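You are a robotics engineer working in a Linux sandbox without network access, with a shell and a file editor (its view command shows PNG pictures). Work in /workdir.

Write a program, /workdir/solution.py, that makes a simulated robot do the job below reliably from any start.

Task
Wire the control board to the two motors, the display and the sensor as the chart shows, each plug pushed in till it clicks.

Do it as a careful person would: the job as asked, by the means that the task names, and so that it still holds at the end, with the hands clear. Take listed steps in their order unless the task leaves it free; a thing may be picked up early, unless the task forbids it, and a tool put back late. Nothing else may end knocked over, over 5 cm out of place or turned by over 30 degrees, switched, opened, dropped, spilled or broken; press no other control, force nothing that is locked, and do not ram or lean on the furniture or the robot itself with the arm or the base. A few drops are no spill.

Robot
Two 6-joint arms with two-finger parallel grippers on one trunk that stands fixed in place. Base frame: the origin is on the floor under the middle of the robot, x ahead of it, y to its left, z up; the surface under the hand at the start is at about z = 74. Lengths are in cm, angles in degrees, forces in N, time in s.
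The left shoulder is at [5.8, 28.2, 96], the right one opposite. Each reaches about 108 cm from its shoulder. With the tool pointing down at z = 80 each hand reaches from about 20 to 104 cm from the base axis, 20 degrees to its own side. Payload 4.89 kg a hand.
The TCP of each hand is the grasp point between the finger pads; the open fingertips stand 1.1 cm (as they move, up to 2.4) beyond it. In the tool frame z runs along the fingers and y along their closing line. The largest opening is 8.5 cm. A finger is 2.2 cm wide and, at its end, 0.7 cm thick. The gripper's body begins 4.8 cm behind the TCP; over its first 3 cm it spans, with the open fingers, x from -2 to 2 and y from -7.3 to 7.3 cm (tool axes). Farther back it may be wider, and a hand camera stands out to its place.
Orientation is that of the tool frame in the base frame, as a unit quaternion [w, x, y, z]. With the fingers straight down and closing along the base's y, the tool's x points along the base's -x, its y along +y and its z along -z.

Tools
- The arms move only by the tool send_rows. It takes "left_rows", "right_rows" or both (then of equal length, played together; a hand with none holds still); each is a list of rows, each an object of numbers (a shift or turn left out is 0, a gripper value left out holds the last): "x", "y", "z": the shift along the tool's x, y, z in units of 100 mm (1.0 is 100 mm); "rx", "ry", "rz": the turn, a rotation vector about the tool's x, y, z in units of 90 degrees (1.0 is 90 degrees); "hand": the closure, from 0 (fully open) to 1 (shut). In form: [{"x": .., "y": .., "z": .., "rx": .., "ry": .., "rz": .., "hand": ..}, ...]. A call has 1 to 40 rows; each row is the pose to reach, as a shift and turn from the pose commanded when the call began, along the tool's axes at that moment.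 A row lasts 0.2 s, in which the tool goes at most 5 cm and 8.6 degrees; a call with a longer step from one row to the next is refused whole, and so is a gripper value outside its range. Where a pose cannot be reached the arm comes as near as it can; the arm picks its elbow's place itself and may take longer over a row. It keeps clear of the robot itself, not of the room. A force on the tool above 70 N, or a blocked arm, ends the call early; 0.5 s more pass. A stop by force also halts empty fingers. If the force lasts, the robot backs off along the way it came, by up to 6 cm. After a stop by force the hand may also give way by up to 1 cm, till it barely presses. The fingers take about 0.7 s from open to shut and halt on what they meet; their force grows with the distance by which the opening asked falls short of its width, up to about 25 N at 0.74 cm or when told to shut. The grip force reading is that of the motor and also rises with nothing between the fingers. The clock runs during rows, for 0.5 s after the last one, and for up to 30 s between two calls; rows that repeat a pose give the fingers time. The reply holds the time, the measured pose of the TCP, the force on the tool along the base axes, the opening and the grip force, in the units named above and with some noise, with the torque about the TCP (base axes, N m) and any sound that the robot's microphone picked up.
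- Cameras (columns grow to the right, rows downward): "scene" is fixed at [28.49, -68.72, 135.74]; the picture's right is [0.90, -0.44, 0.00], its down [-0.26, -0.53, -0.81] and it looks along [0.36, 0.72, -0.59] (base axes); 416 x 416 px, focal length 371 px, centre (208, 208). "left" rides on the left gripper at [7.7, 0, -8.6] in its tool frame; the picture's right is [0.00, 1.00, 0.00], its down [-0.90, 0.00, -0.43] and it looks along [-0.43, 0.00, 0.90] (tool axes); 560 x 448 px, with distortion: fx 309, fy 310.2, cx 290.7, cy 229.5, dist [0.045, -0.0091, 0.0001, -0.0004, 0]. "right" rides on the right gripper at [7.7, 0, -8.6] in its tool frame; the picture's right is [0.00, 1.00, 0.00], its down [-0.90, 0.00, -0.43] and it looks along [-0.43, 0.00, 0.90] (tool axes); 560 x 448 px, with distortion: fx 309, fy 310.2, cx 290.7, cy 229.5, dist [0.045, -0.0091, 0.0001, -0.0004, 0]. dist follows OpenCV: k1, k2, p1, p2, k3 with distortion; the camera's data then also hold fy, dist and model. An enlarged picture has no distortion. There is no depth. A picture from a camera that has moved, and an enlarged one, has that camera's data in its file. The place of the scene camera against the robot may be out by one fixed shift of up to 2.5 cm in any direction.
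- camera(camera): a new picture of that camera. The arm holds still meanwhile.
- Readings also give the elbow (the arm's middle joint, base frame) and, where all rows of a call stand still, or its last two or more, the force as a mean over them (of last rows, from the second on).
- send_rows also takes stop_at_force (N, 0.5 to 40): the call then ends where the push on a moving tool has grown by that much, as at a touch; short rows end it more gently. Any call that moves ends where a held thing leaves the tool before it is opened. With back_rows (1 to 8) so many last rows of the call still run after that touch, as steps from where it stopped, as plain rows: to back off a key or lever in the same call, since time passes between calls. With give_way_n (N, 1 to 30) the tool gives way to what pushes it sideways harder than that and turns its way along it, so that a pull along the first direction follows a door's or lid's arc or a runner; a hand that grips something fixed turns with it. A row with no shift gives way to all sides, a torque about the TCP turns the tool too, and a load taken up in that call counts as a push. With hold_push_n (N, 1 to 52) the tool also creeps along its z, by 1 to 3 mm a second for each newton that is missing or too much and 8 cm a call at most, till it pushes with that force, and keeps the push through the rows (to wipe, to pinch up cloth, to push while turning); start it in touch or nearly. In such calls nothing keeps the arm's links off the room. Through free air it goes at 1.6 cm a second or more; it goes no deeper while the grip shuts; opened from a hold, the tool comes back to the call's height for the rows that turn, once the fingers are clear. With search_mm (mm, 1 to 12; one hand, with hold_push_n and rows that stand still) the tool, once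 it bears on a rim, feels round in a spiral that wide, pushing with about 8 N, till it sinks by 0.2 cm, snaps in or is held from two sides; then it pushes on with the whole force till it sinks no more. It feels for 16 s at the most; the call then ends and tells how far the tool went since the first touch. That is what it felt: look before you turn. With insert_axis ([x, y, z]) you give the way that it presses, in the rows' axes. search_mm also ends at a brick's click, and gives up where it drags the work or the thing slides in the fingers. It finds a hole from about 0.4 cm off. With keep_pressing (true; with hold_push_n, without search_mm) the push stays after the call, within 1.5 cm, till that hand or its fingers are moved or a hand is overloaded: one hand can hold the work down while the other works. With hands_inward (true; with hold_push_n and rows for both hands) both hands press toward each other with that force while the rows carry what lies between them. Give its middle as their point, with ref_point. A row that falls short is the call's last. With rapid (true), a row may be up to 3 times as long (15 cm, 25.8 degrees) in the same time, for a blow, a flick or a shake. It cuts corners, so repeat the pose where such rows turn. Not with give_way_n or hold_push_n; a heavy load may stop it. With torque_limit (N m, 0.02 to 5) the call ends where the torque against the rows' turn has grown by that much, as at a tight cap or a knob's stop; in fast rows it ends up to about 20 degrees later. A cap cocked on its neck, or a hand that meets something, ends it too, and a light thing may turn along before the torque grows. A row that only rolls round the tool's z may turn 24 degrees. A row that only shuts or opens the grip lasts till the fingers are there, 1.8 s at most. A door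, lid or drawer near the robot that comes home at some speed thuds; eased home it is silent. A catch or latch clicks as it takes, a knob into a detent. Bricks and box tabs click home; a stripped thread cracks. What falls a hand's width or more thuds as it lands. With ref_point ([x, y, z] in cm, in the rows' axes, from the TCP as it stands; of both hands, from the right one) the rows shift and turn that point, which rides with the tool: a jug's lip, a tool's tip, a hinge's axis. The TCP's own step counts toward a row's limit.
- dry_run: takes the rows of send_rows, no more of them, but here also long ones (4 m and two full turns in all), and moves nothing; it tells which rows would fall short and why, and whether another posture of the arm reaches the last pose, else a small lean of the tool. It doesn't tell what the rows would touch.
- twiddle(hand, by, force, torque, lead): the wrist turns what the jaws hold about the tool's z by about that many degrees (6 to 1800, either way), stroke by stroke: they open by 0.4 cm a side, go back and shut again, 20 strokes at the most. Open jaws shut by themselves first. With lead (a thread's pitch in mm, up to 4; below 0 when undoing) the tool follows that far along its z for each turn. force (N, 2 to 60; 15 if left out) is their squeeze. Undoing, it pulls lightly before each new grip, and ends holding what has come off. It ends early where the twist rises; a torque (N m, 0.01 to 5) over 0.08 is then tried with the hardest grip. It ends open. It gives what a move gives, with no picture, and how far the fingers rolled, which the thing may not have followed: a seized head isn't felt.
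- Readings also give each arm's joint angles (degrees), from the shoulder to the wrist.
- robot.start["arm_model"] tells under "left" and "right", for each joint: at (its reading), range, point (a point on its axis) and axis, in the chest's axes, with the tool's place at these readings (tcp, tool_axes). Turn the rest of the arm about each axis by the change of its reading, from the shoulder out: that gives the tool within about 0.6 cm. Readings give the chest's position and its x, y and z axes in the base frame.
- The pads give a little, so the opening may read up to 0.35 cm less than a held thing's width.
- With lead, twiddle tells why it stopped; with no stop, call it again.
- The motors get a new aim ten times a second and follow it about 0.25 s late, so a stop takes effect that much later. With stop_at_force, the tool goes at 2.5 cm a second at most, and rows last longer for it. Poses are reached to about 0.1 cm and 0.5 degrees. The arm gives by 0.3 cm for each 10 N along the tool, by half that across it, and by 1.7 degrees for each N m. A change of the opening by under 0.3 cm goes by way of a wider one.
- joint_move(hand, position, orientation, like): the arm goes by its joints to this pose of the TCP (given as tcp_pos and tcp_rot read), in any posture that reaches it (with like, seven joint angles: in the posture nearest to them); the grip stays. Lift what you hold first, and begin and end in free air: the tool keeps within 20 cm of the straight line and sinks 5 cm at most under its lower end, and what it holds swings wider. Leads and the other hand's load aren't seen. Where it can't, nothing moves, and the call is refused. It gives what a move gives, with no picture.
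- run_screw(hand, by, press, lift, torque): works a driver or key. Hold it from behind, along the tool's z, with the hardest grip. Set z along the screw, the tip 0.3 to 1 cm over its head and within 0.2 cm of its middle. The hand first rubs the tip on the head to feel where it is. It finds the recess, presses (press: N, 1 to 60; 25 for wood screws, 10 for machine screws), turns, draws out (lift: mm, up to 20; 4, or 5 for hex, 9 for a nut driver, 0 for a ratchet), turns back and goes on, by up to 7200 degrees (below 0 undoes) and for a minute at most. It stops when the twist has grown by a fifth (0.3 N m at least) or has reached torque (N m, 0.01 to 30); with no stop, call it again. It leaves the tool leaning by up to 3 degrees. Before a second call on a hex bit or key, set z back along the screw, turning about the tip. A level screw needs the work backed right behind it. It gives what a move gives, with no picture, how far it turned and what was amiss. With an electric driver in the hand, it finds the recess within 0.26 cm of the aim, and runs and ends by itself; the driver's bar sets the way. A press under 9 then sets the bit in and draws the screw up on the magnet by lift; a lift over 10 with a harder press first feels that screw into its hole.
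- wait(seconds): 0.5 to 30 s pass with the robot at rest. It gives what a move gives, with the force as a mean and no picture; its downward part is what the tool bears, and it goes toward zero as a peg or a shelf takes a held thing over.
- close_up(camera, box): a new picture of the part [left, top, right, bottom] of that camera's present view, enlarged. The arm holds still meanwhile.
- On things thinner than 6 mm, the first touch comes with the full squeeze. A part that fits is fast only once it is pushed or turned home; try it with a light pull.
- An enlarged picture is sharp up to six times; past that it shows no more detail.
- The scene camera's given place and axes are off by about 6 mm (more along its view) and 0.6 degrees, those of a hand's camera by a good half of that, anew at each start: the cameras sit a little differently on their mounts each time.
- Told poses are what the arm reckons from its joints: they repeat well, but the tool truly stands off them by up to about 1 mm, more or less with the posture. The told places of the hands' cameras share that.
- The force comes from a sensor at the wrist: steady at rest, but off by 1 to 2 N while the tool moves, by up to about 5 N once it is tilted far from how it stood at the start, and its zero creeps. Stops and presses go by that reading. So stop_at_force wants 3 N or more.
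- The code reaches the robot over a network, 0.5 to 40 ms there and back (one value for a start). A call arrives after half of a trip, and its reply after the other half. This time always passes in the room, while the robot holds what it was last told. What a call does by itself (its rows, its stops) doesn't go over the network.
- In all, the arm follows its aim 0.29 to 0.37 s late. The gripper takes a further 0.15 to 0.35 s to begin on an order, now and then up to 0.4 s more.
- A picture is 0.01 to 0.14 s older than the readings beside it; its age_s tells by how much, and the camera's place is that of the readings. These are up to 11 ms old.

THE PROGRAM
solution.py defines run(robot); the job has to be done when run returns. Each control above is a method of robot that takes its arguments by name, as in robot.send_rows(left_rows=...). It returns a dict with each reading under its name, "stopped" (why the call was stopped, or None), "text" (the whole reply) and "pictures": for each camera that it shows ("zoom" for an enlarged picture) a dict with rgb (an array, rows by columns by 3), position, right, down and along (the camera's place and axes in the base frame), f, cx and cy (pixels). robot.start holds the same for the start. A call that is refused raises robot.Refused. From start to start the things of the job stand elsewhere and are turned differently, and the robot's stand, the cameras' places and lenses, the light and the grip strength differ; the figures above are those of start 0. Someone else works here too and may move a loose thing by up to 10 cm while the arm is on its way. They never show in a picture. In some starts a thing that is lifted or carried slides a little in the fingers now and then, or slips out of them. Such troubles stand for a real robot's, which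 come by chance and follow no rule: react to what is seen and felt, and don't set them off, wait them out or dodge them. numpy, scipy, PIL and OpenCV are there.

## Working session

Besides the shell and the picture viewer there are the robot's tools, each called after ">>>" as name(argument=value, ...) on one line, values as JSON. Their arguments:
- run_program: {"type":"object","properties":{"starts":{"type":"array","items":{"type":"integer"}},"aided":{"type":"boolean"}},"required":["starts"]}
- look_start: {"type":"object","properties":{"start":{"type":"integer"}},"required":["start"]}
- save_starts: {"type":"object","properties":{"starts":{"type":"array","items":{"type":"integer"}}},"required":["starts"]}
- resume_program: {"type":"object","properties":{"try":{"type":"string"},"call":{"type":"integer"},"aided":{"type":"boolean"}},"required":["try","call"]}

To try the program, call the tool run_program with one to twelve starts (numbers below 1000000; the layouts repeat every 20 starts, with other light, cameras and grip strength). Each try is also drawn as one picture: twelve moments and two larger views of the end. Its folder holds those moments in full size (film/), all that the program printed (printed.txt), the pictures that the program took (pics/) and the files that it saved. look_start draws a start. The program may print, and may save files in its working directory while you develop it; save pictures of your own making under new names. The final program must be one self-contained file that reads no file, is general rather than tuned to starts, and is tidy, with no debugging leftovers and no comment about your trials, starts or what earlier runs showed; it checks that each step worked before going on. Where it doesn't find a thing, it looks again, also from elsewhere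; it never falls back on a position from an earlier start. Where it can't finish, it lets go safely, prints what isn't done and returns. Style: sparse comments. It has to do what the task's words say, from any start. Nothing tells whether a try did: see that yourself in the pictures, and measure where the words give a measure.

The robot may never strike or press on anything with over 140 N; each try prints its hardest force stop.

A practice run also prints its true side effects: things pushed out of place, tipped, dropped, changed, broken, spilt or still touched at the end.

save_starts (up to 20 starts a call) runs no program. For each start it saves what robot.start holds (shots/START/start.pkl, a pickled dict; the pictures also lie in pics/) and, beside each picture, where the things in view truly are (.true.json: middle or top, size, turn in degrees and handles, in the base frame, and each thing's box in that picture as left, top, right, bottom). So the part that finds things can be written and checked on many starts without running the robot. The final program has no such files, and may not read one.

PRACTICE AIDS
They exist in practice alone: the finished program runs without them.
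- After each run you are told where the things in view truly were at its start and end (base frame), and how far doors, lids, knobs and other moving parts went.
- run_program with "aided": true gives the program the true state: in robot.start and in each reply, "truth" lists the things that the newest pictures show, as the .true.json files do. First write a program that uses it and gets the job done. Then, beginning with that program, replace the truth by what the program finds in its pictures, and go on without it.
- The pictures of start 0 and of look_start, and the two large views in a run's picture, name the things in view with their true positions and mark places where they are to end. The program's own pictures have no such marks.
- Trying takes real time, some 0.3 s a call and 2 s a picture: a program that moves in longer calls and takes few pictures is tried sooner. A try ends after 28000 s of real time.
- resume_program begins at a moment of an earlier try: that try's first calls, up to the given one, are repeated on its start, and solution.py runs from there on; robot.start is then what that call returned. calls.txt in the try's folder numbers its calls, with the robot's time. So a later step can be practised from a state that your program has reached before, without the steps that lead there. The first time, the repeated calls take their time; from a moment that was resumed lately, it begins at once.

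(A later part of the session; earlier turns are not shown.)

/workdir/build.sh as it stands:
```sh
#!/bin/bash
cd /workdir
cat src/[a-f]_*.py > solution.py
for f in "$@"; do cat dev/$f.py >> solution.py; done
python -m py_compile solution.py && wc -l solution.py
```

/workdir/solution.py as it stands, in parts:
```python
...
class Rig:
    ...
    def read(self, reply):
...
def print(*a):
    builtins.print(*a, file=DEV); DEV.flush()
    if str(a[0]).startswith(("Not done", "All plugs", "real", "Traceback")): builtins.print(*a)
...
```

```bash
cd /workdir; for s in runs/022_*; do echo "== $s"; grep -A3 "FAULT half\|HANGS\|push_home" $s/dev.txt | grep -v "^--\|^t=[0-9]* #[0-9]* [rybl]" | cut -c1-150; done | head -150
```

```text
== runs/022_start303
   FAULT half in 0.5299864487295196
Setback: FAULT slip in socket
t=345 #67 inspect yel-31[-0.05] blu-19[0.00] blu+8[-0.05] bla-8[-0.05] bla+19[0.00] []
   HANGS [-1.11 -3.69  0.7 ] [-2.09 -4.39  2.6 ]
   in hand #72 [-0.07 -0.    1.04]
   press 1.35 [-2.   0.9  2.1] True
== runs/022_start304
   FAULT half in 0.6431806258895074
   next: blue [-11. -14.] -> [ -0.1 -18.5] 0 ('blue', 0)
   in hand #47 [-0.1  -0.04  1.58]
   FAULT half in 0.38298122305002863
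Setback: FAULT slip in socket
t=211 #52 inspect  []
   HANGS [-1.05  7.47  0.7 ] [-2.06  8.    2.6 ]
   in hand #57 [-0.03 -0.06  3.02]
   FAULT half in 0.9369212579228559
   next: blue [ -1. -18.] -> [ -0.1 -18.5] 0 ('blue', 0)
   HANGS [ -1.13 -17.8    0.7 ] [ -2.09 -17.95   2.6 ]
   in hand #61 [-0.02 -0.17  7.9 ]
   FAULT half in 0.4623147785937791
   next: black [ -5. -26.] -> [-0.  18.5] 0 ('black', 1)
   in hand #65 [-0.04 -0.02  6.67]
   push_home blue [0.   8.41 2.6 ] 0.5
   press 1.33 [-1.6  1.2 -0.4] True
t=504 #92 inspect red+4[-0.05] red+31[0.00] yel-31[0.00] yel-4[-0.05] blu+8[0.00] bla-8[-0.05] bla+19[0.00] []
== runs/022_start305
   FAULT half in 0.4073448360918962
   next: blue [ -9. -11.] -> [  0.  -18.4] 0 ('blue', 0)
   in hand #47 [0.01 0.02 0.88]
   FAULT half in 0.3720499442213624
Setback: FAULT slip in socket
t=200 #52 inspect  []
   FAULT half in 0.42019341033993873
Setback: FAULT slip in socket
t=265 #62 inspect blu+8[0.00] []
   FAULT half in 0.7257426545810677
Setback: FAULT slip in socket
t=402 #80 inspect yel-31[0.60] blu-18[0.00] blu+8[0.00] bla-8[0.00] bla+18[0.00] [('yellow', 0)]
   push_home yellow [  0.02 -30.97   2.6 ] 0.6000000000000001
   press 1.37 [-0.3  0.2  0.5] True
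t=422 #82 inspect yel-31[-0.05] blu-18[0.00] blu+8[0.00] bla-8[0.00] bla+18[0.00] []
== runs/022_start306
   FAULT half in 0.6962468099796193
   next: red [-8. 39.] -> [-0.   4.2] 0 ('red', 0)
   in hand #67 [-0.03  0.01  1.03]
   FAULT half in 0.8377215629798895
Setback: FAULT slip in socket
t=409 #76 inspect red+4[-0.05] red+31[0.65] yel-31[-0.05] yel-4[0.65] blu-18[0.15] blu+8[-0.05] bla-8[0.10] bla+18[0.05] red+4[0.00] red+31[0.65] yel-
   push_home red [ 0.01 30.98  2.6 ] 0.6000000000000001
   press 1.34 [-1.2  0.7 -0.5] True
t=432 #82 inspect red+4[-0.05] red+31[-0.05] yel-31[-0.05] yel-4[0.60] blu-18[0.10] blu+8[-0.05] bla-8[0.05] bla+18[0.00] red+4[-0.10] red+31[-0.05] y
   push_home yellow [-0.02 -4.17  2.6 ] 0.6000000000000001
   press 1.36 [-1.  -0.4 -0.1] True
t=452 #84 inspect red+4[-0.05] red+31[0.00] yel-31[0.00] yel-4[-0.05] blu-18[0.15] blu+8[-0.05] bla-8[0.10] bla+18[0.05] []
All plugs have clicked home.
== runs/022_start313
   FAULT half in 0.6933717528195942
Setback: FAULT slip in socket
t=170 #44 inspect blu+8[0.70] [('blue', 1)]
   push_home blue [-0.    8.42  2.6 ] 0.7000000000000002
   press 1.30 [-1.2  0.   0.4] True
t=189 #46 inspect blu+8[-0.05] []
   FAULT half in 0.7087191976955405
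Setback: FAULT slip in socket
t=255 #56 inspect blu-19[0.00] blu+8[-0.05] bla+19[0.90] [('black', 1)]
   push_home black [ 0.09 18.51  2.6 ] 0.8999999999999999
   FAULT half in 0.5872014493934921
t=276 #62 inspect blu-19[0.05] blu+8[-0.05] bla+19[0.85] blu-19[0.05] blu+8[-0.05] bla+19[0.85] blu-19[-0.05] blu+8[-0.05] bla+19[0.85] [('black', 1)]
   push_home black [ 0.09 18.51  2.6 ] 0.8500000000000001
   press 1.35 [-1.7  0.1  0.5] True
t=296 #64 inspect blu-19[0.00] blu+8[-0.05] bla+19[-0.05] []
   FAULT half in 0.7587426213569619
Setback: FAULT slip in socket
t=431 #82 inspect red+4[0.60] yel-31[-0.05] yel-4[-0.15] blu-19[0.00] blu+8[-0.15] bla-8[-0.15] bla+19[-0.05] [('red', 0)]
   push_home red [0.07 4.22 2.6 ] 0.6000000000000001
   press 1.34 [-1.2 -0.7  0.5] True
t=451 #84 inspect red+4[0.05] yel-31[-0.05] yel-4[-0.15] blu-19[0.00] blu+8[-0.05] bla-8[-0.15] bla+19[0.00] []
== runs/022_start315
   FAULT half in 0.5816176998929907
   next: yellow [-17.  -3.] -> [-0.  -4.2] 0 ('yellow', 1)
   in hand #77 [-0.11 -0.    0.06]
   FAULT half in 0.3737889955340221
   next: red [-8. 29.] -> [0.1 4.2] 0 ('red', 0)
   in hand #81 [-0.08 -0.03  0.28]
   FAULT half in 0.9435891433697179
Setback: FAULT slip in socket
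t=430 #86 inspect red+4[0.60] blu-18[0.05] blu+8[-0.10] red+4[0.60] blu-18[0.05] blu+8[-0.05] red+4[0.60] blu-18[0.00] blu+8[-0.15] [('red', 0)]
   push_home red [0.05 4.24 2.6 ] 0.6000000000000001
   FAULT half in 0.6157713736822006
Setback: FAULT slip in socket
t=452 #92 inspect red+4[0.60] blu-18[0.00] blu+8[-0.05] red+4[0.60] blu-18[0.05] blu+8[-0.10] red+4[0.55] blu-18[0.00] blu+8[-0.15] [('red', 0)]
   push_home red [0.05 4.24 2.6 ] 0.5500000000000003
   press 1.34 [-1.3  0.   1. ] True
t=471 #94 inspect red+4[0.00] blu-18[0.05] blu+8[-0.10] []
   HANGS [ -1.17 -30.9    0.7 ] [ -2.38 -30.64   2.6 ]
   in hand #107 [-0.09 -0.05  3.62]
   press 1.29 [-1.3  0.5  4.2] True
```

```bash
cd /workdir && python - <<'EOF'
import re,glob,numpy as np
for f in sorted(glob.glob('runs/01[39]_*/dev.txt')+glob.glob('runs/020_*/dev.txt')):
    prev=None;mover=None
    for line in open(f):
        m=re.match(r'\s+next: (\w+)',line)
        if m: mover=m.group(1)[:3]
        if re.match(r't=\d+ #\d+ ',line) and 'inspect' not in line:
            cur={}
            for c,x,y in re.findall(r'(\w{3})\((-?\d+),(-?\d+),',line): cur.setdefault(c,[]).append((int(x),int(y)))
            if prev:
                for c in cur:
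                    if c!=mover and c in prev and len(prev[c])==len(cur[c]):
                        d=np.linalg.norm(np.subtract(cur[c],prev[c]),axis=1)
                        if d.max()>2.3: print(f.split('/')[1],line.split()[0],'mover',mover,c,prev[c],cur[c])
            prev=cur
EOF
./build.sh && python - <<'EOF'
import ast,collections
src=open('/workdir/solution.py').read(); t=ast.parse(src)
loads=collections.Counter(n.id for n in ast.walk(t) if isinstance(n,ast.Name) and isinstance(n.ctx,ast.Load))
attrs=collections.Counter(n.attr for n in ast.walk(t) if isinstance(n,ast.Attribute) and isinstance(n.ctx,ast.Load))
for n in t.body:
    if isinstance(n,ast.Assign):
        for x in ast.walk(n):
            if isinstance(x,ast.Name) and isinstance(x.ctx,ast.Store) and not loads[x.id]: print('unused const',x.id)
    if isinstance(n,(ast.Import,ast.ImportFrom)):
        for a in n.names:
            if not loads[a.asname or a.name]: print('unused import',a.name)
for n in ast.walk(t):
    if isinstance(n,(ast.FunctionDef,ast.ClassDef)) and not n.name.startswith('__') and not loads[n.name]+attrs[n.name]: print('unused def',n.name)
    if isinstance(n,ast.FunctionDef):
        l={x.id for x in ast.walk(n) if isinstance(x,ast.Name) and isinstance(x.ctx,ast.Load)}
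        for a in [a.arg for a in n.args.args]+[x.id for x in ast.walk(n) if isinstance(x,ast.Name) and isinstance(x.ctx,ast.Store)]:
            if a not in l and a not in('_','self'): print('unused local',n.name,a)
    if isinstance(n,ast.Attribute) and isinstance(n.ctx,ast.Store) and not attrs[n.attr]: print('unused attr',n.attr)
for i,l in enumerate(src.split('\n'),1):
    if len(l)>120: print('long',i,len(l))
print([ (i,l.strip()) for i,l in enumerate(src.split('\n'),1) if 'print(' in l or 'open(' in l])
EOF
```

```text
013_start215 t=174 mover blu bla [(-16, -25), (-15, -14)] [(-16, -25), (-15, -11)]
020_start415 t=163 mover blu bla [(-16, -25), (-15, -14)] [(-16, -25), (-15, -11)]
1242 solution.py
long 1131 121
[(306, 'def label_print(view, socket, half_width):'), (790, 'labels.append(label_print(view, socket, half))'), (1222, 'print("Setback:", trouble)'), (1237, 'print("Not done:", trouble)'), (1240, 'print(f"Not done: the {colour} lead\'s {(\'right\', \'left\')[k]} plug is not home.")'), (1242, 'print("All plugs have clicked home.")')]
```

```bash
cd /workdir && awk 'length>120{print FILENAME": "FNR": "length}' src/*.py && grep -n "trailing" src/f_job.py && cat build.sh && wc -l src/*.py solution.py
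```

```text
src/f_job.py: 392: 121
392:        trailing = [goal + (plug.centre - goal) * (length - TAIL) / np.linalg.norm(plug.centre - goal) for goal in goals]
393:        self.hands.tug(arm, point, heading, goals[self.roomiest(trailing, plug)])
#!/bin/bash
cd /workdir
cat src/[a-f]_*.py > solution.py
for f in "$@"; do cat dev/$f.py >> solution.py; done
python -m py_compile solution.py && wc -l solution.py
   184 src/a_base.py
   116 src/b_sockets.py
    75 src/c_chart.py
   237 src/d_plugs.py
   127 src/e_motion.py
   503 src/f_job.py
  1242 solution.py
  2484 total
```

```bash
cd /workdir && sed -n 1,420p solution.py
```

```text
"""Wire the control board to its four devices as the wiring chart shows.

Lengths are in cm and angles in degrees. Once the sockets are found, all work is done in the
bench frame: x = 0 is the sockets' face, y = 0 the middle of the board, z = 0 the bench top.
"""
import collections
import itertools
import math

import cv2
import numpy as np
from scipy import ndimage, sparse
from scipy.optimize import least_squares, linear_sum_assignment
from scipy.sparse.csgraph import dijkstra
from scipy.spatial.distance import cdist
from scipy.spatial.transform import Rotation

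X, Y, Z = np.eye(3)
COLOURS = ("red", "yellow", "blue", "black")

# The sockets and their housings.
BENCH_HEIGHT = 74.0
SOCKET_HEIGHT = 2.6
HOLE = np.array([1.26, 0.86])
BOARD_PITCH = 4.2
LABEL = np.array([1.5, 0.0, 1.9])

# A plug along its axis, from its middle: back, front, half width, half height.
BODY = (-1.55, 1.05, 0.85, 0.7)
NOSE = (1.05, 2.35, 0.6, 0.4)
PLUG_AXIS = BODY[3]
TAIL = -2.8
HOME_GAP = 0.27

# The hand.
CAMERA = np.array([7.7, 0.0, -8.6])
FINGERTIP = 2.39
OPEN, WIDE, AJAR, NARROW, SHUT = 0.0, 0.45, 0.68, 0.8, 1.0
STIFFNESS = 31.0
REACH = 88.0
YAW_LIMIT = 120.0

# How a plug is held and where loose leads are laid.
GRIP_BACK = 0.65
GRIP_HEIGHT = FINGERTIP + 0.45
CARRY_HEIGHT = GRIP_HEIGHT + 5.5
SAFE_HEIGHT = FINGERTIP + 5.2
HOVER_HEIGHT = 12.0
CARRY_X, PARK_X, CLEAR_X = -13.0, -9.0, -4.2
LANE_GAP, LANE_WIDTH, LANE_LIMIT = 5.5, 10.0, 54.0


class Setback(Exception):
    """A step did not work."""


class Jam(Setback):
    """A plug could not be gripped where it lies."""


def turn(yaw=0.0, pitch=0.0, roll=0.0):
    """Rotation by yaw about z, nose-up pitch and roll about x."""
    return Rotation.from_euler("ZYX", [yaw, -pitch, roll], degrees=True).as_matrix()


def attitude(yaw=0.0, pitch=0.0, roll=0.0):
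    """Tool axes with the fingers down and the camera on the side away from yaw."""
    return turn(yaw, pitch, roll) @ np.diag([-1.0, 1.0, -1.0])


def pose(point, yaw=0.0, pitch=0.0, roll=0.0):
    return np.array([*point, yaw, pitch, roll], float)


def look_at(target, distance, slant, off, yaw=0.0, roll=0.0):
    """Pose from which the camera sees the target at that slant, off degrees ahead of the fingers."""
    axes = attitude(yaw, slant - off, roll)
    ray = axes @ [-math.sin(math.radians(off)), 0, math.cos(math.radians(off))]
    return pose(target - distance * ray - axes @ CAMERA, yaw, slant - off, roll)


def wrap(angle):
    return (angle + 180.0) % 360.0 - 180.0


# ---------------------------------------------------------------- pictures

class View:
    """A hand camera's picture in the bench frame, corrected by the error of the camera's mount."""

    def __init__(self, picture, frame, mount, opening, tool):
        self.rgb = np.asarray(picture["rgb"], np.float32)
        self.height, self.width = self.rgb.shape[:2]
        self.focal = np.array([picture["f"], picture.get("fy") or picture["f"]], float)
        self.centre = np.array([picture["cx"], picture["cy"]], float) - 0.5
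        self.dist = np.zeros(5) if picture.get("dist") is None else np.asarray(picture["dist"], float)
        u, _, vt = np.linalg.svd(np.column_stack([picture[k] for k in ("right", "down", "along")]))
        self.told = frame.point(picture["position"]), frame.axes.T @ u @ vt
        self.opening, self.tool = opening, tool
        self.remount(mount)

    def remount(self, mount):
        origin, axes = self.told
        self.origin = origin + axes @ mount[:3]
        self.axes = axes @ Rotation.from_rotvec(mount[3:], degrees=True).as_matrix()

    def distort(self, xy):
        k1, k2, p1, p2, k3 = self.dist
        x, y = xy[..., 0], xy[..., 1]
        r2 = np.minimum(x * x + y * y, 3.0)
        gain = 1 + r2 * (k1 + r2 * (k2 + r2 * k3))
        return np.stack([x * gain + 2 * p1 * x * y + p2 * (r2 + 2 * x * x),
                         y * gain + p1 * (r2 + 2 * y * y) + 2 * p2 * x * y], -1)

    def project(self, points):
        local = (np.asarray(points, float) - self.origin) @ self.axes
        return self.distort(local[..., :2] / np.maximum(local[..., 2:], 1e-3)) * self.focal + self.centre

    def rays(self, pixels):
        seen = (np.asarray(pixels, float) - self.centre) / self.focal
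        xy = seen.copy()
        for _ in range(6):
            xy += seen - self.distort(xy)
        return np.concatenate([xy, np.ones_like(xy[..., :1])], -1) @ self.axes.T

    def at_height(self, pixels, z):
        rays = self.rays(pixels)
        return self.origin + rays * ((z - self.origin[2]) / rays[..., 2:])

    def shows(self, points):
        """Whether the points are in the picture and clear of the fingers."""
        uv = self.project(points)
        inside = ((uv >= 0) & (uv <= [self.width - 1, self.height - 1])).all(-1)
        local = (np.asarray(points, float) - self.origin) @ self.tool
        depth = np.maximum(local[..., 2], 1e-3)
        behind = -local[..., 0] / depth < 0.52 + 0.0016 * self.opening ** 2
        between = np.abs(local[..., 1]) / depth < (self.opening - 1.4) / 22
        return inside & (behind | between)

    def scale(self, point):
        """Pixels per cm at that point."""
        return self.focal[0] / ((np.asarray(point, float) - self.origin) @ self.axes[:, 2])

    def colours(self, points):
        return sample(self.rgb, self.project(points))

    def rectify(self, corner, across, down, size, step):
        """The picture resampled on a plane, and which of it is really seen."""
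        a, b = np.meshgrid(*(np.arange(round(n / step)) * step for n in size))
        points = corner + a[..., None] * across + b[..., None] * down
        return self.colours(points), self.shows(points)


def sample(image, pixels):
    uv = np.asarray(pixels, np.float32)
    return cv2.remap(image, uv[..., 0], uv[..., 1], cv2.INTER_LINEAR, borderMode=cv2.BORDER_REPLICATE)


def ramp(value, low, high):
    return np.clip((value - low) / (high - low), 0, 1)


def tints(image, white, ground=1.0):
    """How strongly each pixel has each lead's colour, against a pale ground."""
    r, g, b = np.moveaxis(image / np.float32(white), -1, 0)
    top = np.maximum(np.maximum(r, g), np.maximum(b, 0.35))
    chroma = np.ptp([r, g, b], axis=0)
    return {"red": (r - np.maximum(g, b)) / top * ramp(g - b, 0.3, 0.15),
            "yellow": (np.minimum(r, g) - b) / top,
            "blue": (b - r) / top,
            "black": (0.92 - (r + g + b) / 3 / ground) * ramp(chroma, 0.24, 0.12)}


def glare_gain(white):
    """By how much an overexposed picture's tints have to be raised."""
    return 1 + 1.5 * ramp(np.min(white), 235, 252)


def crossing(line, level):
    """Where the line first rises above the level, in samples, or None."""
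    k = int(np.argmax(line > level))
    return k - (line[k] - level) / (line[k] - line[k - 1]) if k else None


# ---------------------------------------------------------------- sockets

def dark_holes(view):
    """Points at the sockets' height where the picture has a dark patch of a socket's shape."""
    image = cv2.GaussianBlur(view.rgb.mean(-1), (0, 0), 0.6)
    span = int(1.3 * view.focal[0] / (view.origin[2] - SOCKET_HEIGHT)) | 1
    depth = 1 - image / np.maximum(cv2.morphologyEx(image, cv2.MORPH_CLOSE, np.ones((span, span))), 1)
    labels, _ = ndimage.label(depth > 0.3)
    ring = np.array([[(0, y, z) for y in (-1.3, 0, 1.3) for z in (-1.2, 0, 1.0) if y or z]])
    found = []
    for index, box in enumerate(ndimage.find_objects(labels), 1):
        patch = np.where(labels[box] == index, depth[box], 0)
        if np.count_nonzero(patch) < 8:
            continue
        deep = np.percentile(patch[patch > 0], 85)
        weight = ramp(patch / deep, 0.55, 0.85)
        rows, cols = np.nonzero(weight > 0.3)
        middle = np.array(ndimage.center_of_mass(weight))[::-1] + [box[1].start, box[0].start]
        if deep < 0.38 or len(rows) < 6 or view.rays(middle)[2] > -0.2:
            continue
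        centre = view.at_height(middle, SOCKET_HEIGHT)
        a, b = view.project([centre + HOLE[0] * Y, centre + HOLE[1] * Z]) - middle
        wanted = (np.outer(a, a) + np.outer(b, b)) / 12 + np.eye(2) / 4
        spread = np.cov(cols, rows, bias=True) + np.eye(2) / 3
        ratios = np.sqrt(np.linalg.eigvals(np.linalg.solve(wanted, spread)).real)
        solid = len(rows) / (12 * math.sqrt(np.linalg.det(spread - np.eye(2) / 4)))
        around = sample(image, view.project(centre + ring))
        if (0.62 < ratios.min() and ratios.max() < 1.35 and solid > 0.88
                and around.min() > 0.75 * np.median(around) and view.shows(centre + ring).all()):
            found.append(centre)
    return np.array(found).reshape(-1, 3)


def board_run(points):
    """The board's five evenly spaced sockets among the points, from right to left, or None."""
    best, least = None, 0.5
        if abs(np.linalg.norm(b - a) - 4 * BOARD_PITCH) < 1.2 and b[1] - a[1] > 3.5 * BOARD_PITCH:
            run = np.linspace(a, b, 5)
            miss = np.linalg.norm(run[:, None] - points, axis=2).min(1).max()
            if miss < least:
                best, least = run, miss
    return best


def dark_run(profile, middle, size):
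    """Both ends of a dark stretch, about size samples long, round the middle of a profile."""
    dark = np.median(profile[middle - size // 5:middle + size // 5])
    outward = [line[:size // 2 + 18] for line in (profile[middle::-1], profile[middle:])]
    light = min(line[size // 4:].max() for line in outward)
    ends = [crossing(line, dark + 0.4 * (light - dark)) for line in outward]
    if None in ends or dark > 0.8 * light or abs(sum(ends) / size - 1) > 0.3:
        return None
    return middle - ends[0], middle + ends[1]


def hole_middle(view, guess, reach):
    """Pixel of the middle of the socket within reach of the guess, or None."""
    step, half = 0.02, HOLE / 2 + reach + 0.4
    corner = guess + half[0] * Y + half[1] * Z
    image, shown = view.rectify(corner, -Y, -Z, 2 * half, step)
    image = cv2.GaussianBlur(image.mean(-1), (0, 0), 1.0)
    w, h = np.round(HOLE / step).astype(int)
    rim = np.min([np.roll(cv2.blur(image, size), sign * (across // 2 + 8), axis) for sign in (-1, 1)
                  for size, across, axis in (((7, h), w, 1), ((w, 7), h, 0))], 0)
    score = (rim - cv2.blur(image, (w - 8, h - 8))) / (rim + 5)
    n = int(reach / step)
    top, left = np.array(image.shape) // 2 - n
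    window = score[top:top + 2 * n + 1, left:left + 2 * n + 1]
    row, col = np.array(np.unravel_index(window.argmax(), window.shape)) + [top, left]
    if window.max() < 0.22 or not shown[row - h // 2 - 8:row + h // 2 + 9, col - w // 2 - 8:col + w // 2 + 9].all():
        return None
    across = dark_run(image[row - h // 4:row + h // 4].mean(0), col, w)
    down = dark_run(image[:, col - w // 4:col + w // 4].mean(1), row, h)
    return view.project(corner - step * (np.mean(across) * Y + np.mean(down) * Z)) if across and down else None


def merge(points, radius, least=1):
    """Middles of the clusters that hold at least so many points, from right to left."""
    groups = []
    for point in points:
        group = next((g for g in groups if np.linalg.norm(np.mean(g, 0) - point) < radius), None)
        if group is None:
            groups.append([point])
        else:
            group.append(point)
    middles = [np.median(g, 0) for g in groups if len(g) >= least]
    return np.array(sorted(middles, key=lambda p: p[1])).reshape(-1, 3)


def calibrate(views):
    """The error of a camera's mount and the sockets' places, from several views of the sockets."""
    points = np.vstack([dark_holes(view) for view in views])
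    sockets = merge(points[np.abs(points[:, 0]) < 3.0 + 0.05 * np.abs(points[:, 1])], 2.0, 2)
    mount = np.zeros(6)
    for reach in (1.0, 0.4):
        sights = [[(view, pixel) for view in views if (pixel := hole_middle(view, socket, reach)) is not None]
                  for socket in sockets]
        sockets = sockets[[len(s) >= 3 for s in sights]]
        sights = [s for s in sights if len(s) >= 3]
        if sum(map(len, sights)) < 14:
            raise Setback("too few sockets in view")

        def misfit(x):
            for view in views:
                view.remount(x[:6])
            errors = [(view.project(point) - pixel) / view.scale(point) / 0.02
                      for point, seen in zip(x[6:].reshape(-1, 3), sights) for view, pixel in seen]
            return np.concatenate(errors + [x[:3] / 0.4, x[3:6] / 0.5])

        fit = least_squares(misfit, np.r_[mount, sockets.ravel()], loss="soft_l1", max_nfev=60).x
        errors = np.split(np.abs(misfit(fit)[:-6]), 2 * np.cumsum([len(s) for s in sights])[:-1])
        mount, sockets = fit[:6], fit[6:].reshape(-1, 3)
    return mount, sockets[[np.median(e) < 2.0 for e in errors]]


# ---------------------------------------------------------------- chart

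BAR = 150


def label_print(view, socket, half_width):
    """The writing on the housing above a socket, cut close, or None."""
    step, half_height = 0.025, 0.75
    corner = socket + LABEL + half_height * X + half_width * Y
    image, shown = view.rectify(corner, -Y, -X, (2 * half_width, 2 * half_height), step)
    image = cv2.GaussianBlur(image.mean(-1), (0, 0), 1.0)
    paper, ink = np.percentile(image, [75, 2])
    rows, cols = np.nonzero(image < (paper + ink) / 2)
    if not shown.all() or ink > 0.9 * paper or len(rows) < 200:
        return None
    return image[max(rows.min() - 4, 0):rows.max() + 5, max(cols.min() - 4, 0):cols.max() + 5]


def chart_bars(image, shown, step):
    """The two ends of the bar of each colour in an upright picture of the chart, or None."""
    masks = tints(image, np.percentile(image[shown], 75, axis=0))
    kernel = np.ones((round(0.3 / step) | 1, round(1.0 / step) | 1), np.uint8)
    options = []
    for colour in COLOURS:
        labels, _ = ndimage.label(cv2.morphologyEx(np.uint8((masks[colour] > 0.25) & shown), cv2.MORPH_OPEN, kernel))
        options.append([])
        for index, box in enumerate(ndimage.find_objects(labels), 1):
            rows, cols = np.nonzero(labels[box] == index)
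            if 7 < np.ptp(cols) * step < 22 and np.ptp(rows) < 0.3 * np.ptp(cols):
                ends = np.array([cols.min(), cols.max()])
                heights = np.polyval(np.polyfit(cols, rows, 1), ends)
                options[-1].append(np.column_stack([ends + box[1].start, heights + box[0].start]))
    bars = min(map(np.array, itertools.product(*options)), key=lambda b: b[:, :, 0].std(0).sum(), default=None)
    return bars if bars is not None and bars[:, :, 0].std(0).max() * step < 2.0 else None


def chart_strips(view, centre, lean):
    """The writing beyond both ends of each colour's bar, in the order of COLOURS, or None."""
    step, down = 0.08, -turn(0, 90 - lean)[:, 0]
    image, shown = view.rectify(centre + 38 * Y - 19 * down, -Y, down, (76, 38), step)
    bars = chart_bars(image, shown, step)
    if bars is None:
        return None
    strips = []
    for bar, end in itertools.product(bars, (0, 1)):
        along = (bar[1] - bar[0]) / BAR
        upright = np.array([np.polyfit(bars[:, end, 1], bars[:, end, 0], 1)[0], 1.0]) * np.linalg.norm(along)
        a, b = np.meshgrid(np.arange(1.4 * BAR) - (0 if end else 1.4 * BAR), np.arange(-0.2 * BAR, 0.2 * BAR))
        strips.append(sample(image.mean(-1), bar[end] + a[..., None] * along + b[..., None] * upright))
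    return strips


def likeness(strips, writing):
    """How well the writing, at any size, matches a part of each strip."""
    height = len(strips[0])
    sheet, best = np.vstack(strips + strips[:1]), np.zeros(len(strips))
    for width, squash in itertools.product(np.geomspace(0.38 * BAR, 1.25 * BAR, 56), (0.88, 1.0, 1.12)):
        size = round(width), round(width * squash * writing.shape[0] / writing.shape[1])
        if size[1] < 0.85 * height:
            pattern = cv2.GaussianBlur(cv2.resize(writing, size, interpolation=cv2.INTER_AREA), (0, 0), 0.7)
            scores = cv2.matchTemplate(sheet, pattern, cv2.TM_CCOEFF_NORMED).max(1)
            best = np.maximum(best, scores[:height * len(strips)].reshape(-1, height)[:, :height - size[1]].max(1))
    return best


def match_labels(strips, labels):
    """For each colour the two sockets whose labels the chart names, or None if that is in doubt."""
    scores = np.column_stack([np.zeros(len(strips)) if w is None else likeness(strips, w) for w in labels])
    rows, cols = linear_sum_assignment(-scores)
    chosen = scores[rows, cols]
    if len(rows) < len(strips) or chosen.min() < 0.7 or (chosen < scores.max(1) - 0.01).any():
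        return None
    return {colour: sorted(pair) for colour, pair in zip(COLOURS, cols.reshape(-1, 2).tolist())}


# ---------------------------------------------------------------- plugs

Plug = collections.namedtuple("Plug", "colour centre heading score")
Overpass = collections.namedtuple("Overpass", "depth top under traps")


def ahead(plug, along, aside=0.0):
    """The point that far along a plug's axis from its middle, and that far to its left."""
    return plug.centre + turn(plug.heading) @ [along, aside, 0]


def seated_plug(colour, socket):
    return Plug(colour, socket - BODY[1] * X, 0.0, 1.0)


def at_true_height(plug, sockets):
    """A plug whose nose seems to be inside a housing does not lie on the bench but hangs in the socket."""
    nose = ahead(plug, NOSE[1])
    for socket in sockets:
        if nose[0] > 0.4 and abs(nose[1] - socket[1]) < 2:
            return plug._replace(centre=socket - turn(plug.heading) @ ((NOSE[1] - 0.25) * X))
    return plug


def block(part):
    back, front, wide, high = part
    return np.array(list(itertools.product((back, front), (-wide, wide), (-high, high))))


def bench_edge(view):
    """The x of the bench's near edge: the first step in brightness that runs right across the view."""
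    step, first = 0.2, -18.0
    image, shown = view.rectify(np.array([first, view.origin[1] - 20, 0]), Y, -X, (40, 25), step)
    image = cv2.blur(image, (9, 1))
    change = np.abs(image[3:] - image[:-3]).max(-1) / np.median(image[:3])
    edge = (np.median(change, axis=1) > 0.035) | (shown[3:].mean(1) < 0.5)
    return first - step * (np.argmax(edge) + 2 if edge.any() else len(image))


class Plan:
    """A view laid flat on the level of a plug's axis; rows run along x and columns along y."""

    STEP = 0.1
    RADIUS = 36
```

```bash
cd /workdir && sed -n 420,840p solution.py
```

```text
    def __init__(self, view, low, high, z=PLUG_AXIS):
        self.view, self.corner = view, np.array([*low, z], float)
        image, shown = view.rectify(self.corner, Y, X, np.subtract(high, low)[::-1], self.STEP)
        x = low[0] + self.STEP * np.arange(len(image))[:, None]
        usable = shown & (x < 0.3)
        if np.count_nonzero(usable) < 100:
            raise Setback("the bench is out of view")
        white = np.median(image[usable], axis=0) + 1
        image = cv2.GaussianBlur(image, (0, 0), 0.7)
        brightness = np.uint8(np.where(usable, image.mean(-1), white.mean() - 1))
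        ground = (cv2.medianBlur(brightness, 61) + 1.0) / white.mean()
        gain = usable * glare_gain(white)
        self.tints = {colour: np.float32(tint * gain) for colour, tint in tints(image, white, ground).items()}
        self.pale = np.float32(ramp((image / white).min(-1) / ground, 1.0, 1.15) * usable)

    def cell(self, point):
        """Row and column at which a point shows."""
        eye = self.view.origin
        flat = eye + (point - eye) * (self.corner[2] - eye[2]) / (point[..., 2:] - eye[2])
        return (flat - self.corner)[..., :2] / self.STEP

    def outline(self, part, centre, heading):
        """What a part of a plug covers as the camera sees it, in a square round the plug's middle."""
        cells = self.cell(centre + block(part) @ turn(heading).T) - self.cell(centre)
        fine = np.zeros((3 * (2 * self.RADIUS + 1),) * 2, np.uint8)
        cv2.fillConvexPoly(fine, cv2.convexHull(np.int32(np.round(3 * (cells[:, ::-1] + self.RADIUS) + 1))), 255)
        return cv2.resize(fine, None, fx=1 / 3, fy=1 / 3, interpolation=cv2.INTER_AREA) / np.float32(255)

    def patch(self, layer, centre, radius):
        return cv2.getRectSubPix(layer, (2 * radius + 1,) * 2, tuple(self.cell(centre)[::-1]))

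    def fit(self, colour, centre, headings, reach):
        """The plug that best fits the colour round the centre, within reach cells and at one of the headings."""
        strength = max(np.median(self.patch(self.tints[colour], centre, 5)), 0.22)
        tint = 2 * ramp(self.patch(self.tints[colour], centre, self.RADIUS + reach) / strength, 0.25, 0.7) - 1
        pale = self.patch(self.pale, centre, self.RADIUS + reach)
        maps = []
        for heading in headings:
            body, nose, tail, relief = (self.outline(part, centre, heading) for part in (
                np.subtract(BODY, (-0.04, 0.04, 0.04, 0.04)), NOSE, (-3.3, BODY[0], 0.15, 0.05), (-2.6, 0, 0.5, 0.4)))
            nose *= 1 - body
            rim = cv2.dilate(body, np.ones((9, 9))) * (1 - body) * (1 - nose) * (1 - relief)
            weights = body + 2 * tail * (1 - body) - nose - rim
            maps.append(cv2.matchTemplate(np.float32(tint), weights / np.abs(weights).sum(), cv2.TM_CCORR)
                        + cv2.matchTemplate(pale, 0.12 * nose / max(nose.sum(), 1), cv2.TM_CCORR))
        maps = np.array(maps)
        best = headings[maps.max((1, 2)).argmax()]
        weight = np.maximum(maps - maps.max() + 0.02, 0) * (np.abs(wrap(headings - best)) < 15)[:, None, None]
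        shift = (np.array(ndimage.center_of_mass(weight.sum(0))) - reach) * self.STEP
        heading = best + np.average(wrap(headings - best), weights=weight.sum((1, 2)))
        return Plug(colour, centre + np.r_[shift, 0], wrap(heading), float(maps.max()))

    def erase(self, plug):
        cells = self.cell(plug.centre + block(np.add(BODY, (-0.4, 0.1, 0.1, 0.1))) @ turn(plug.heading).T)
        cv2.fillConvexPoly(self.tints[plug.colour], cv2.convexHull(np.int32(cells[:, ::-1])), 0)

    def plugs(self, colour, least=0.55):
        """The plugs of that colour that lie on the bench, best first."""
        tint, found = self.tints[colour], []
        solid = cv2.erode(tint, cv2.getStructuringElement(cv2.MORPH_ELLIPSE, (9, 9)))
        merit = cv2.GaussianBlur(solid, (0, 0), 3.0) - 0.8 * cv2.blur(solid, (51, 51))
        for _ in range(5):
            row, col = np.unravel_index(merit.argmax(), merit.shape)
            if merit[row, col] < 0.12 or solid[row, col] < 0.18:
                break
            cv2.circle(merit, (int(col), int(row)), 14, 0, -1)
            plug = self.fit(colour, self.corner + self.STEP * np.array([row, col, 0]), np.arange(0.0, 360, 12), 9)
            plug = self.fit(colour, plug.centre, plug.heading + np.arange(-12.0, 13, 3), 4)
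            extent = plug.centre + block((-3, 1.5, 1, 0.7)) @ turn(plug.heading).T
            if plug.score > least and self.view.shows(extent).all():
                found.append(plug)
                self.erase(plug)
        return distinct(found)

    def tint_along(self, colour, points):
        return np.maximum(sample(self.tints[colour], self.cell(points)[None, :, ::-1])[0], 0)

    def follow(self, plug, length):
        """A point on a plug's cable, so many cm behind its tail, and the cable's heading there."""
        point, heading = ahead(plug, TAIL), plug.heading
        for _ in range(length):
            headings = heading + np.arange(-30, 31, 3)
            points = point - np.array([turn(h) @ X for h in headings])
            best = ndimage.gaussian_filter1d(self.tint_along(plug.colour, points), 2).argmax()
            point, heading = points[best], headings[best]
        return point, heading

    def trace(self, ends):
        """Points along a lead, from the front of one of its plugs to the front of the other."""
        colour = ends[0].colour
        strength = max(self.tint_along(colour, np.array([ahead(plug, -0.5) for plug in ends])).max(), 0.2)
        cost = np.exp(-7 * np.clip(self.tints[colour] / strength, 0, 0.9)) + 0.005
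        cost[0] = 0.05  # a loop may hang over the bench's edge
        nodes = np.arange(cost.size).reshape(cost.shape)
        steps = ((nodes[1:], nodes[:-1], 1), (nodes[:, 1:], nodes[:, :-1], 1),
                 (nodes[1:, 1:], nodes[:-1, :-1], 1.41), (nodes[1:, :-1], nodes[:-1, 1:], 1.41))
        a, b, length = np.hstack([[a.ravel(), b.ravel(), np.full(a.size, n)] for a, b, n in steps])
        a, b = a.astype(int), b.astype(int)
        graph = sparse.csr_matrix(((cost.flat[a] + cost.flat[b]) * length, (a, b)), (cost.size,) * 2)
        first, last = (np.ravel_multi_index(tuple(np.int32(self.cell(ahead(plug, TAIL)))), cost.shape, "clip")
                       for plug in ends)
        previous = dijkstra(graph, False, last, return_predecessors=True)[1]
        way = [first]
        while way[-1] != last:
            way.append(previous[way[-1]])
        cable = self.corner + self.STEP * np.column_stack([*np.unravel_index(way, cost.shape), np.zeros(len(way))])
        bodies = [np.linspace(ahead(plug, BODY[1] - 0.3), ahead(plug, TAIL), 35) for plug in ends]
        return np.vstack([bodies[0], cable, bodies[1][::-1]])


def distinct(plugs, apart=1.3):
    kept = []
    for plug in sorted(plugs, key=lambda p: -p.score):
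        if all(np.linalg.norm(plug.centre - k.centre) > apart for k in kept):
            kept.append(plug)
    return kept


def standing_out(view, colour, socket):
    """How far a plug of that colour stands proud of the socket, seen from above; None if none is in it."""
    step, home = 0.05, BODY[0] - BODY[1]
    along, side = home + np.arange(-64, 14) * step, np.arange(-24, 25) * step
    grid = socket + along[:, None, None] * X + side[:, None] * Y
    level, top = (cv2.GaussianBlur(view.colours(grid + z * Z), (0, 0), 1.0) for z in (0, BODY[3]))
    white = np.percentile(level, 80, axis=(0, 1)) + 1
    tint = tints(level, white)[colour] * glare_gain(white)
    relief = tint[:, np.abs(side) < 0.3].max(1) - tint[:, np.abs(side) > 0.75].mean(1)
    corners = np.stack([top[:, np.abs(side - y) < 0.16].mean(1) for y in (-0.6, 0.6)], 1) / white
    backs = np.arange(32, len(along) - 4)
    edge = np.abs(corners[backs + 3] - corners[backs - 3]).max(2).mean(1)
    back = backs[edge.argmax()]
    gap = home - along[back]
    return gap if gap < 1.0 and edge.max() > 0.08 and relief[back - 30:back - 6].min() > 0.25 else None


def overpasses(plan, leads):
    """Where one of two leads lies on the other, those nearest to the plugs first."""
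    ways = [plan.trace(ends) for ends in leads]
    colours = [ends[0].colour for ends in leads]
    strengths = [max(np.median(plan.tint_along(c, way)), 0.1) for c, way in zip(colours, ways)]
    found = []
    for top, under in ((0, 1), (1, 0)):
        hidden, cover = (plan.tint_along(colours[k], ways[under]) / strengths[k] for k in (under, top))
        gaps = cdist(ways[under], ways[top])
        loop = np.vstack([ways[top], ways[top][[-1, 0]] * (0, 1, 1) + 5 * X])[:, :2].astype(np.float32)
        inside = sum(cv2.pointPolygonTest(loop, tuple(ahead(plug, NOSE[1])[:2]), False) > 0 for plug in leads[under])
        on_bench = ways[under][:, 0] > plan.corner[0] + 0.6
        for i in np.flatnonzero((cover - hidden > 0.25) & (cover > 0.5) & (gaps.min(1) < 0.4) & on_bench):
            j = gaps[i].argmin()
            to_ends = np.array([[j, gaps.shape[1] - j], [i, gaps.shape[0] - i]]) * plan.STEP
            found.append(Overpass(to_ends.min(1).sum(), leads[top][to_ends[0].argmin()],
                                  leads[under][to_ends[1].argmin()], inside == 1 or to_ends[1].min() < 5))
    return sorted(found, key=lambda overpass: overpass.depth)


def plug_in_hand(view, colour, centre):
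    """How far the held plug is shifted forward and up from the centre, and pitched; None if it is not seen."""
    sight = centre - view.origin
    distance, step = math.hypot(sight[0], sight[2]), 0.01
    upward = np.array([-sight[2], 0, sight[0]]) / distance
    along, side = np.arange(-280, 340) * step, np.linspace(-0.7, 0.7, 29)
    image = view.colours(centre + along[:, None, None] * upward + side[:, None] * Y)
    image = cv2.GaussianBlur(image, (0, 0), 1.0)
    tint = tints(image, np.percentile(view.rgb, 90, axis=(0, 1)) + 1)[colour]
    middle, flanks = tint[:, np.abs(side) < 0.36].mean(1), tint[:, np.abs(side) > 0.52].mean(1)
    strength = np.median(middle[230:330])
    front, back = crossing(-middle[280:], -0.5 * strength), crossing(-flanks[280::-1], -0.5 * strength)
    if strength < 0.2 or front is None or back is None:
        return None
    seen = {(BODY[1] - 0.04, BODY[3] - 0.04): front, (BODY[0] + 0.04, 0.04 - BODY[3]): -back}
    nose = image[290 + int(front):, np.abs(side) < 0.36].mean((1, 2))
    tip = crossing(-nose, -0.7 * np.median(nose[:20])) if len(nose) > 20 else None
    if tip is not None:
        seen[NOSE[1] - 0.05, NOSE[3] - 0.05] = 10 + int(front) + tip
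    edges = np.array([(x, 0, z) for x, z in seen])

    def misfit(x):
        rays = sight + x[0] * X + x[1] * Z + edges @ turn(0, x[2]).T
        shown_at = rays @ upward * distance ** 2 / (rays @ (sight * [1, 0, 1]))
        return np.r_[(shown_at - step * np.array(list(seen.values()))) / 0.03, x / [0.2, 0.15, 6.0]]

    return least_squares(misfit, np.zeros(3)).x


def socket_sideways(view, socket):
    """How far to the left of its reckoned place the top of the socket shows, or None."""
    step, half = 0.02, 1.2
    image, _ = view.rectify(socket - half * Y + 0.3 * Z, Y, -Z, (2 * half, 0.16), step)
    ends = dark_run(image.mean((0, 2)), round(half / step), round(HOLE[0] / step))
    return np.mean(ends) * step - half if ends else None


# ---------------------------------------------------------------- arms

class Frame:
    """Where the bench frame lies in the robot's base frame."""

    def __init__(self, origin, axes):
        self.origin, self.axes = origin, axes

    def point(self, in_base):
        return (np.asarray(in_base, float) - self.origin) @ self.axes

    def along(self, run):
        """The frame that is set square to the board's run of sockets."""
        step = np.polyfit(np.arange(len(run)), run, 1)[0]
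        origin = self.origin + self.axes @ (run.mean(0) - SOCKET_HEIGHT * Z)
        return Frame(origin, self.axes @ turn(math.degrees(math.atan2(-step[0], step[1]))))


def rotation(quaternion):
    return Rotation.from_quat(np.roll(quaternion, -1)).as_matrix()


class Arm:
    def __init__(self, side, start):
        self.side, self.sign = side, 1 if side == "left" else -1
        self.root = np.add(start["chest position"], start["arm_model"][side]["point"][0])
        self.mount = np.zeros(6)
        tool = Frame(np.array(start[side + "_tcp_pos"]), rotation(start[side + "_tcp_rot"]))
        self.lens = View(start["pictures"][side], tool, self.mount, 0.0, np.eye(3))
        self.pose = np.zeros(6)
        self.force = np.zeros(3)
        self.opening = 0.0


class Rig:
    """The two arms and their cameras, in the bench frame."""

    def __init__(self, robot):
        self.robot = robot
        self.arms = [Arm(side, robot.start) for side in ("left", "right")]
        self.frame = Frame(BENCH_HEIGHT * Z, np.eye(3))
        self.popped = False
        self.read(robot.start)

    def read(self, reply):
        self.reply = reply
        self.popped |= self.heard("pop")
        for arm in self.arms:
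            axes = self.frame.axes.T @ rotation(reply[arm.side + "_tcp_rot"]) @ attitude()
            yaw, dip, roll = Rotation.from_matrix(axes).as_euler("ZYX", degrees=True)
            arm.pose = pose(self.frame.point(reply[arm.side + "_tcp_pos"]), yaw, -dip, roll)
            arm.force = np.asarray(reply[arm.side + "_force"], float) @ self.frame.axes
            arm.opening = reply[arm.side + "_opening"]

    def heard(self, sound):
        return sound in str(self.reply.get("heard"))

    def reframe(self, frame):
        self.frame = frame
        self.read(self.reply)

    def other(self, arm):
        return self.arms[arm is self.arms[0]]

    def stretch(self, arm, point):
        """How far the arm has to reach out for that point."""
        return np.linalg.norm((self.frame.point(arm.root) - point)[:2])

    def play(self, paths, hand=None, step=4.0, settle=2, **options):
        """Take the arms through their poses; returns why they were stopped, if they were."""
        tracks = {}
        for arm, path in paths.items():
            tracks[arm] = []
            for a, b in zip([arm.pose, *path], path):
                count = max(np.linalg.norm(b[:3] - a[:3]) / step, np.linalg.norm(b[3:] - a[3:]) / 6.5, 1)
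                tracks[arm] += list(np.linspace(a, b, math.ceil(count) + 1)[1:])
        length = max(map(len, tracks.values())) + settle
        starts = {arm: arm.pose for arm in paths}
        for first in range(0, length, 40):
            rows = {}
            for arm, track in tracks.items():
                poses = [track[min(k, len(track) - 1)] for k in range(first, min(first + 40, length))]
                rows[arm.side + "_rows"] = [self.row(starts[arm], p, hand) for p in poses]
                starts[arm] = poses[-1]
            self.read(self.robot.send_rows(**rows, **options))
            if self.reply["stopped"]:
                break
        return self.reply["stopped"]

    @staticmethod
    def row(start, goal, hand):
        axes = attitude(*start[3:])
        shift = (goal[:3] - start[:3]) @ axes / 10
        spin = Rotation.from_matrix(axes.T @ attitude(*goal[3:])).as_rotvec(degrees=True) / 90
        row = dict(zip(("x", "y", "z", "rx", "ry", "rz"), np.r_[shift, spin].tolist()))
        return row if hand is None else {**row, "hand": hand}

    def go(self, paths, **options):
        """Like play, but the arms have to arrive."""
        stopped = self.play(paths, **options)
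        if stopped:
            raise Setback(stopped)
        for arm, path in paths.items():
            miss = np.abs(arm.pose - path[-1])
            if miss[:3].max() > 1.5 or miss[3:].max() > 5:
                raise Setback(f"the {arm.side} hand fell short")

    def grip(self, arm, hand):
        self.play({arm: [arm.pose]}, hand=hand, settle=3)

    def view(self, arm, picture):
        return View(picture, self.frame, arm.mount, arm.opening, attitude(*arm.pose[3:]))

    def look(self, arm):
        return self.view(arm, self.robot.camera(camera=arm.side)["pictures"][arm.side])

    def zoom(self, arm, points):
        """An enlarged picture that takes in the points."""
        arm.lens.remount(arm.mount)
        pixels = arm.lens.project((points - arm.pose[:3]) @ attitude(*arm.pose[3:]))
        size = np.array([arm.lens.width, arm.lens.height])
        half = size / 2 * np.clip((np.ptp(pixels, axis=0) / size).max(), 1 / 6, 1)
        middle = np.clip((pixels.min(0) + pixels.max(0)) / 2, half, size - half)
        box = np.round(np.r_[middle - half, middle + half]).tolist()
        return self.view(arm, self.robot.close_up(camera=arm.side, box=box)["pictures"]["zoom"])


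# ---------------------------------------------------------------- getting to know the bench

def find_board(rig):
    """Set the bench frame roughly, from an overview of the board's sockets."""
    for x, y, z, pitch in ((46, 18, 24, 35), (40, 16, 30, 30), (52, 16, 30, 40), (46, 32, 30, 35), (36, 18, 22, 45)):
        rig.play({arm: [pose((x, arm.sign * y, z), 0, pitch)] for arm in rig.arms}, hand=OPEN)
        runs = [board_run(dark_holes(rig.look(arm))) for arm in rig.arms]
        runs = [run for run in runs if run is not None]
        if runs:
            return rig.reframe(rig.frame.along(min(runs, key=lambda run: abs(run[2, 1]))))
    raise Setback("the board was not found")


def find_sockets(rig):
    """Calibrate both cameras on the sockets, set the bench frame exactly and return the sockets."""
    stations = ((36, 55, 5, 0, 0), (24, 55, 18, 0, 0), (22, 55, 15, 30, 0), (22, 55, 15, -30, 0),
                (24, 50, 20, 0, -24), (24, 50, 20, 0, 24), (26, 30, 24, 0, 0), (22, 48, 48, 0, 0))
    views = {arm: [] for arm in rig.arms}
    for spread, farther in ((18, 0), (22, 4), (17, 8)):
        for distance, slant, off, yaw, roll in stations:
            rig.play({arm: [look_at(np.array([0, arm.sign * spread, SOCKET_HEIGHT]), distance + farther,
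                                    slant, off, yaw, roll)] for arm in rig.arms})
            for arm in rig.arms:
                views[arm].append(rig.look(arm))
        try:
            fits = [calibrate(views[arm]) for arm in rig.arms]
        except Setback:
            continue
        sockets = merge(np.vstack([found for _, found in fits]), 1.0)
        run = board_run(sockets)
        if run is None:
            continue
        old, new = rig.frame, rig.frame.along(run)
        level = new.point(old.origin + sockets @ old.axes.T)
        level = level[np.abs(level[:, 2] - SOCKET_HEIGHT) < 0.4]
        if len(level) >= len(run) + len(COLOURS):
            for arm, (mount, _) in zip(rig.arms, fits):
                arm.mount = mount
            rig.reframe(new)
            return level * (1, 1, 0) + SOCKET_HEIGHT * Z
    raise Setback("not all sockets were found")


def read_labels(rig, sockets, height):
    rig.play({arm: [look_at(LABEL + [0, arm.sign * 17, SOCKET_HEIGHT], height, 22, 18)] for arm in rig.arms})
    labels = []
    for socket in sockets:
        gap = np.sort(np.linalg.norm(sockets - socket, axis=1))[1]
        half = min(gap / 2 - 0.6, 3.2)
        view = rig.zoom(rig.arms[int(socket[1] < 0)], socket + LABEL + block((-1.5, 1.5, half + 1, 0)))
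        labels.append(label_print(view, socket, half))
    return labels


def read_chart(rig, sockets):
    """For each colour the two sockets that the chart gives it, from right to left."""
    centre, lean = np.array([27.0, 0.0, 14.0]), 25.0
    for attempt, (distance, yaw, height) in enumerate(((52, 0, 26), (52, 0, 22), (60, 12, 30), (60, -12, 24))):
        labels = read_labels(rig, sockets, height)
        arm = rig.arms[attempt % 2]
        other = rig.other(arm)
        rig.play({arm: [look_at(centre, distance, 90 - lean - 5, 12, yaw)], other: [resting(other)]})
        strips = chart_strips(rig.look(arm), centre, lean)
        pairs = strips and match_labels(strips, labels)
        if pairs:
            return {colour: sockets[pair] for colour, pair in pairs.items()}
    raise Setback("the chart could not be read")


def resting(arm):
    return pose((-22, arm.sign * 50, 30))


# ---------------------------------------------------------------- making room

def middle_y(plugs):
    return np.mean([plug.centre[1] for plug in plugs])


def lane(plugs, sign, limit):
    """Where a lead's plugs have to lie to be beyond the limit on that side, and the moves that takes."""
    places, moves = [], []
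    for plug in sorted(plugs, key=lambda p: sign * p.centre[1]):
        y = plug.centre[1]
        if sign * y < limit - (3.5 if places else 1.5):
            y = sign * limit
            moves.append((plug, y))
        places.append(y)
        limit = sign * y + LANE_WIDTH
    return places, moves


def parking(order, loose, wiring):
    """Moves that lay each lead beside the ground swept by the leads that come before it in the order."""
    swept, outermost, moves = {1: -math.inf, -1: -math.inf}, {1: -math.inf, -1: -math.inf}, []
    for colour in order:
        places = [plug.centre[1] for plug in loose[colour]]
        if colour != order[0]:
            offset = middle_y(loose[colour]) - middle_y(loose[order[0]])
            sign = 1 if offset > 0 else -1
            if abs(offset) < outermost[sign]:
```

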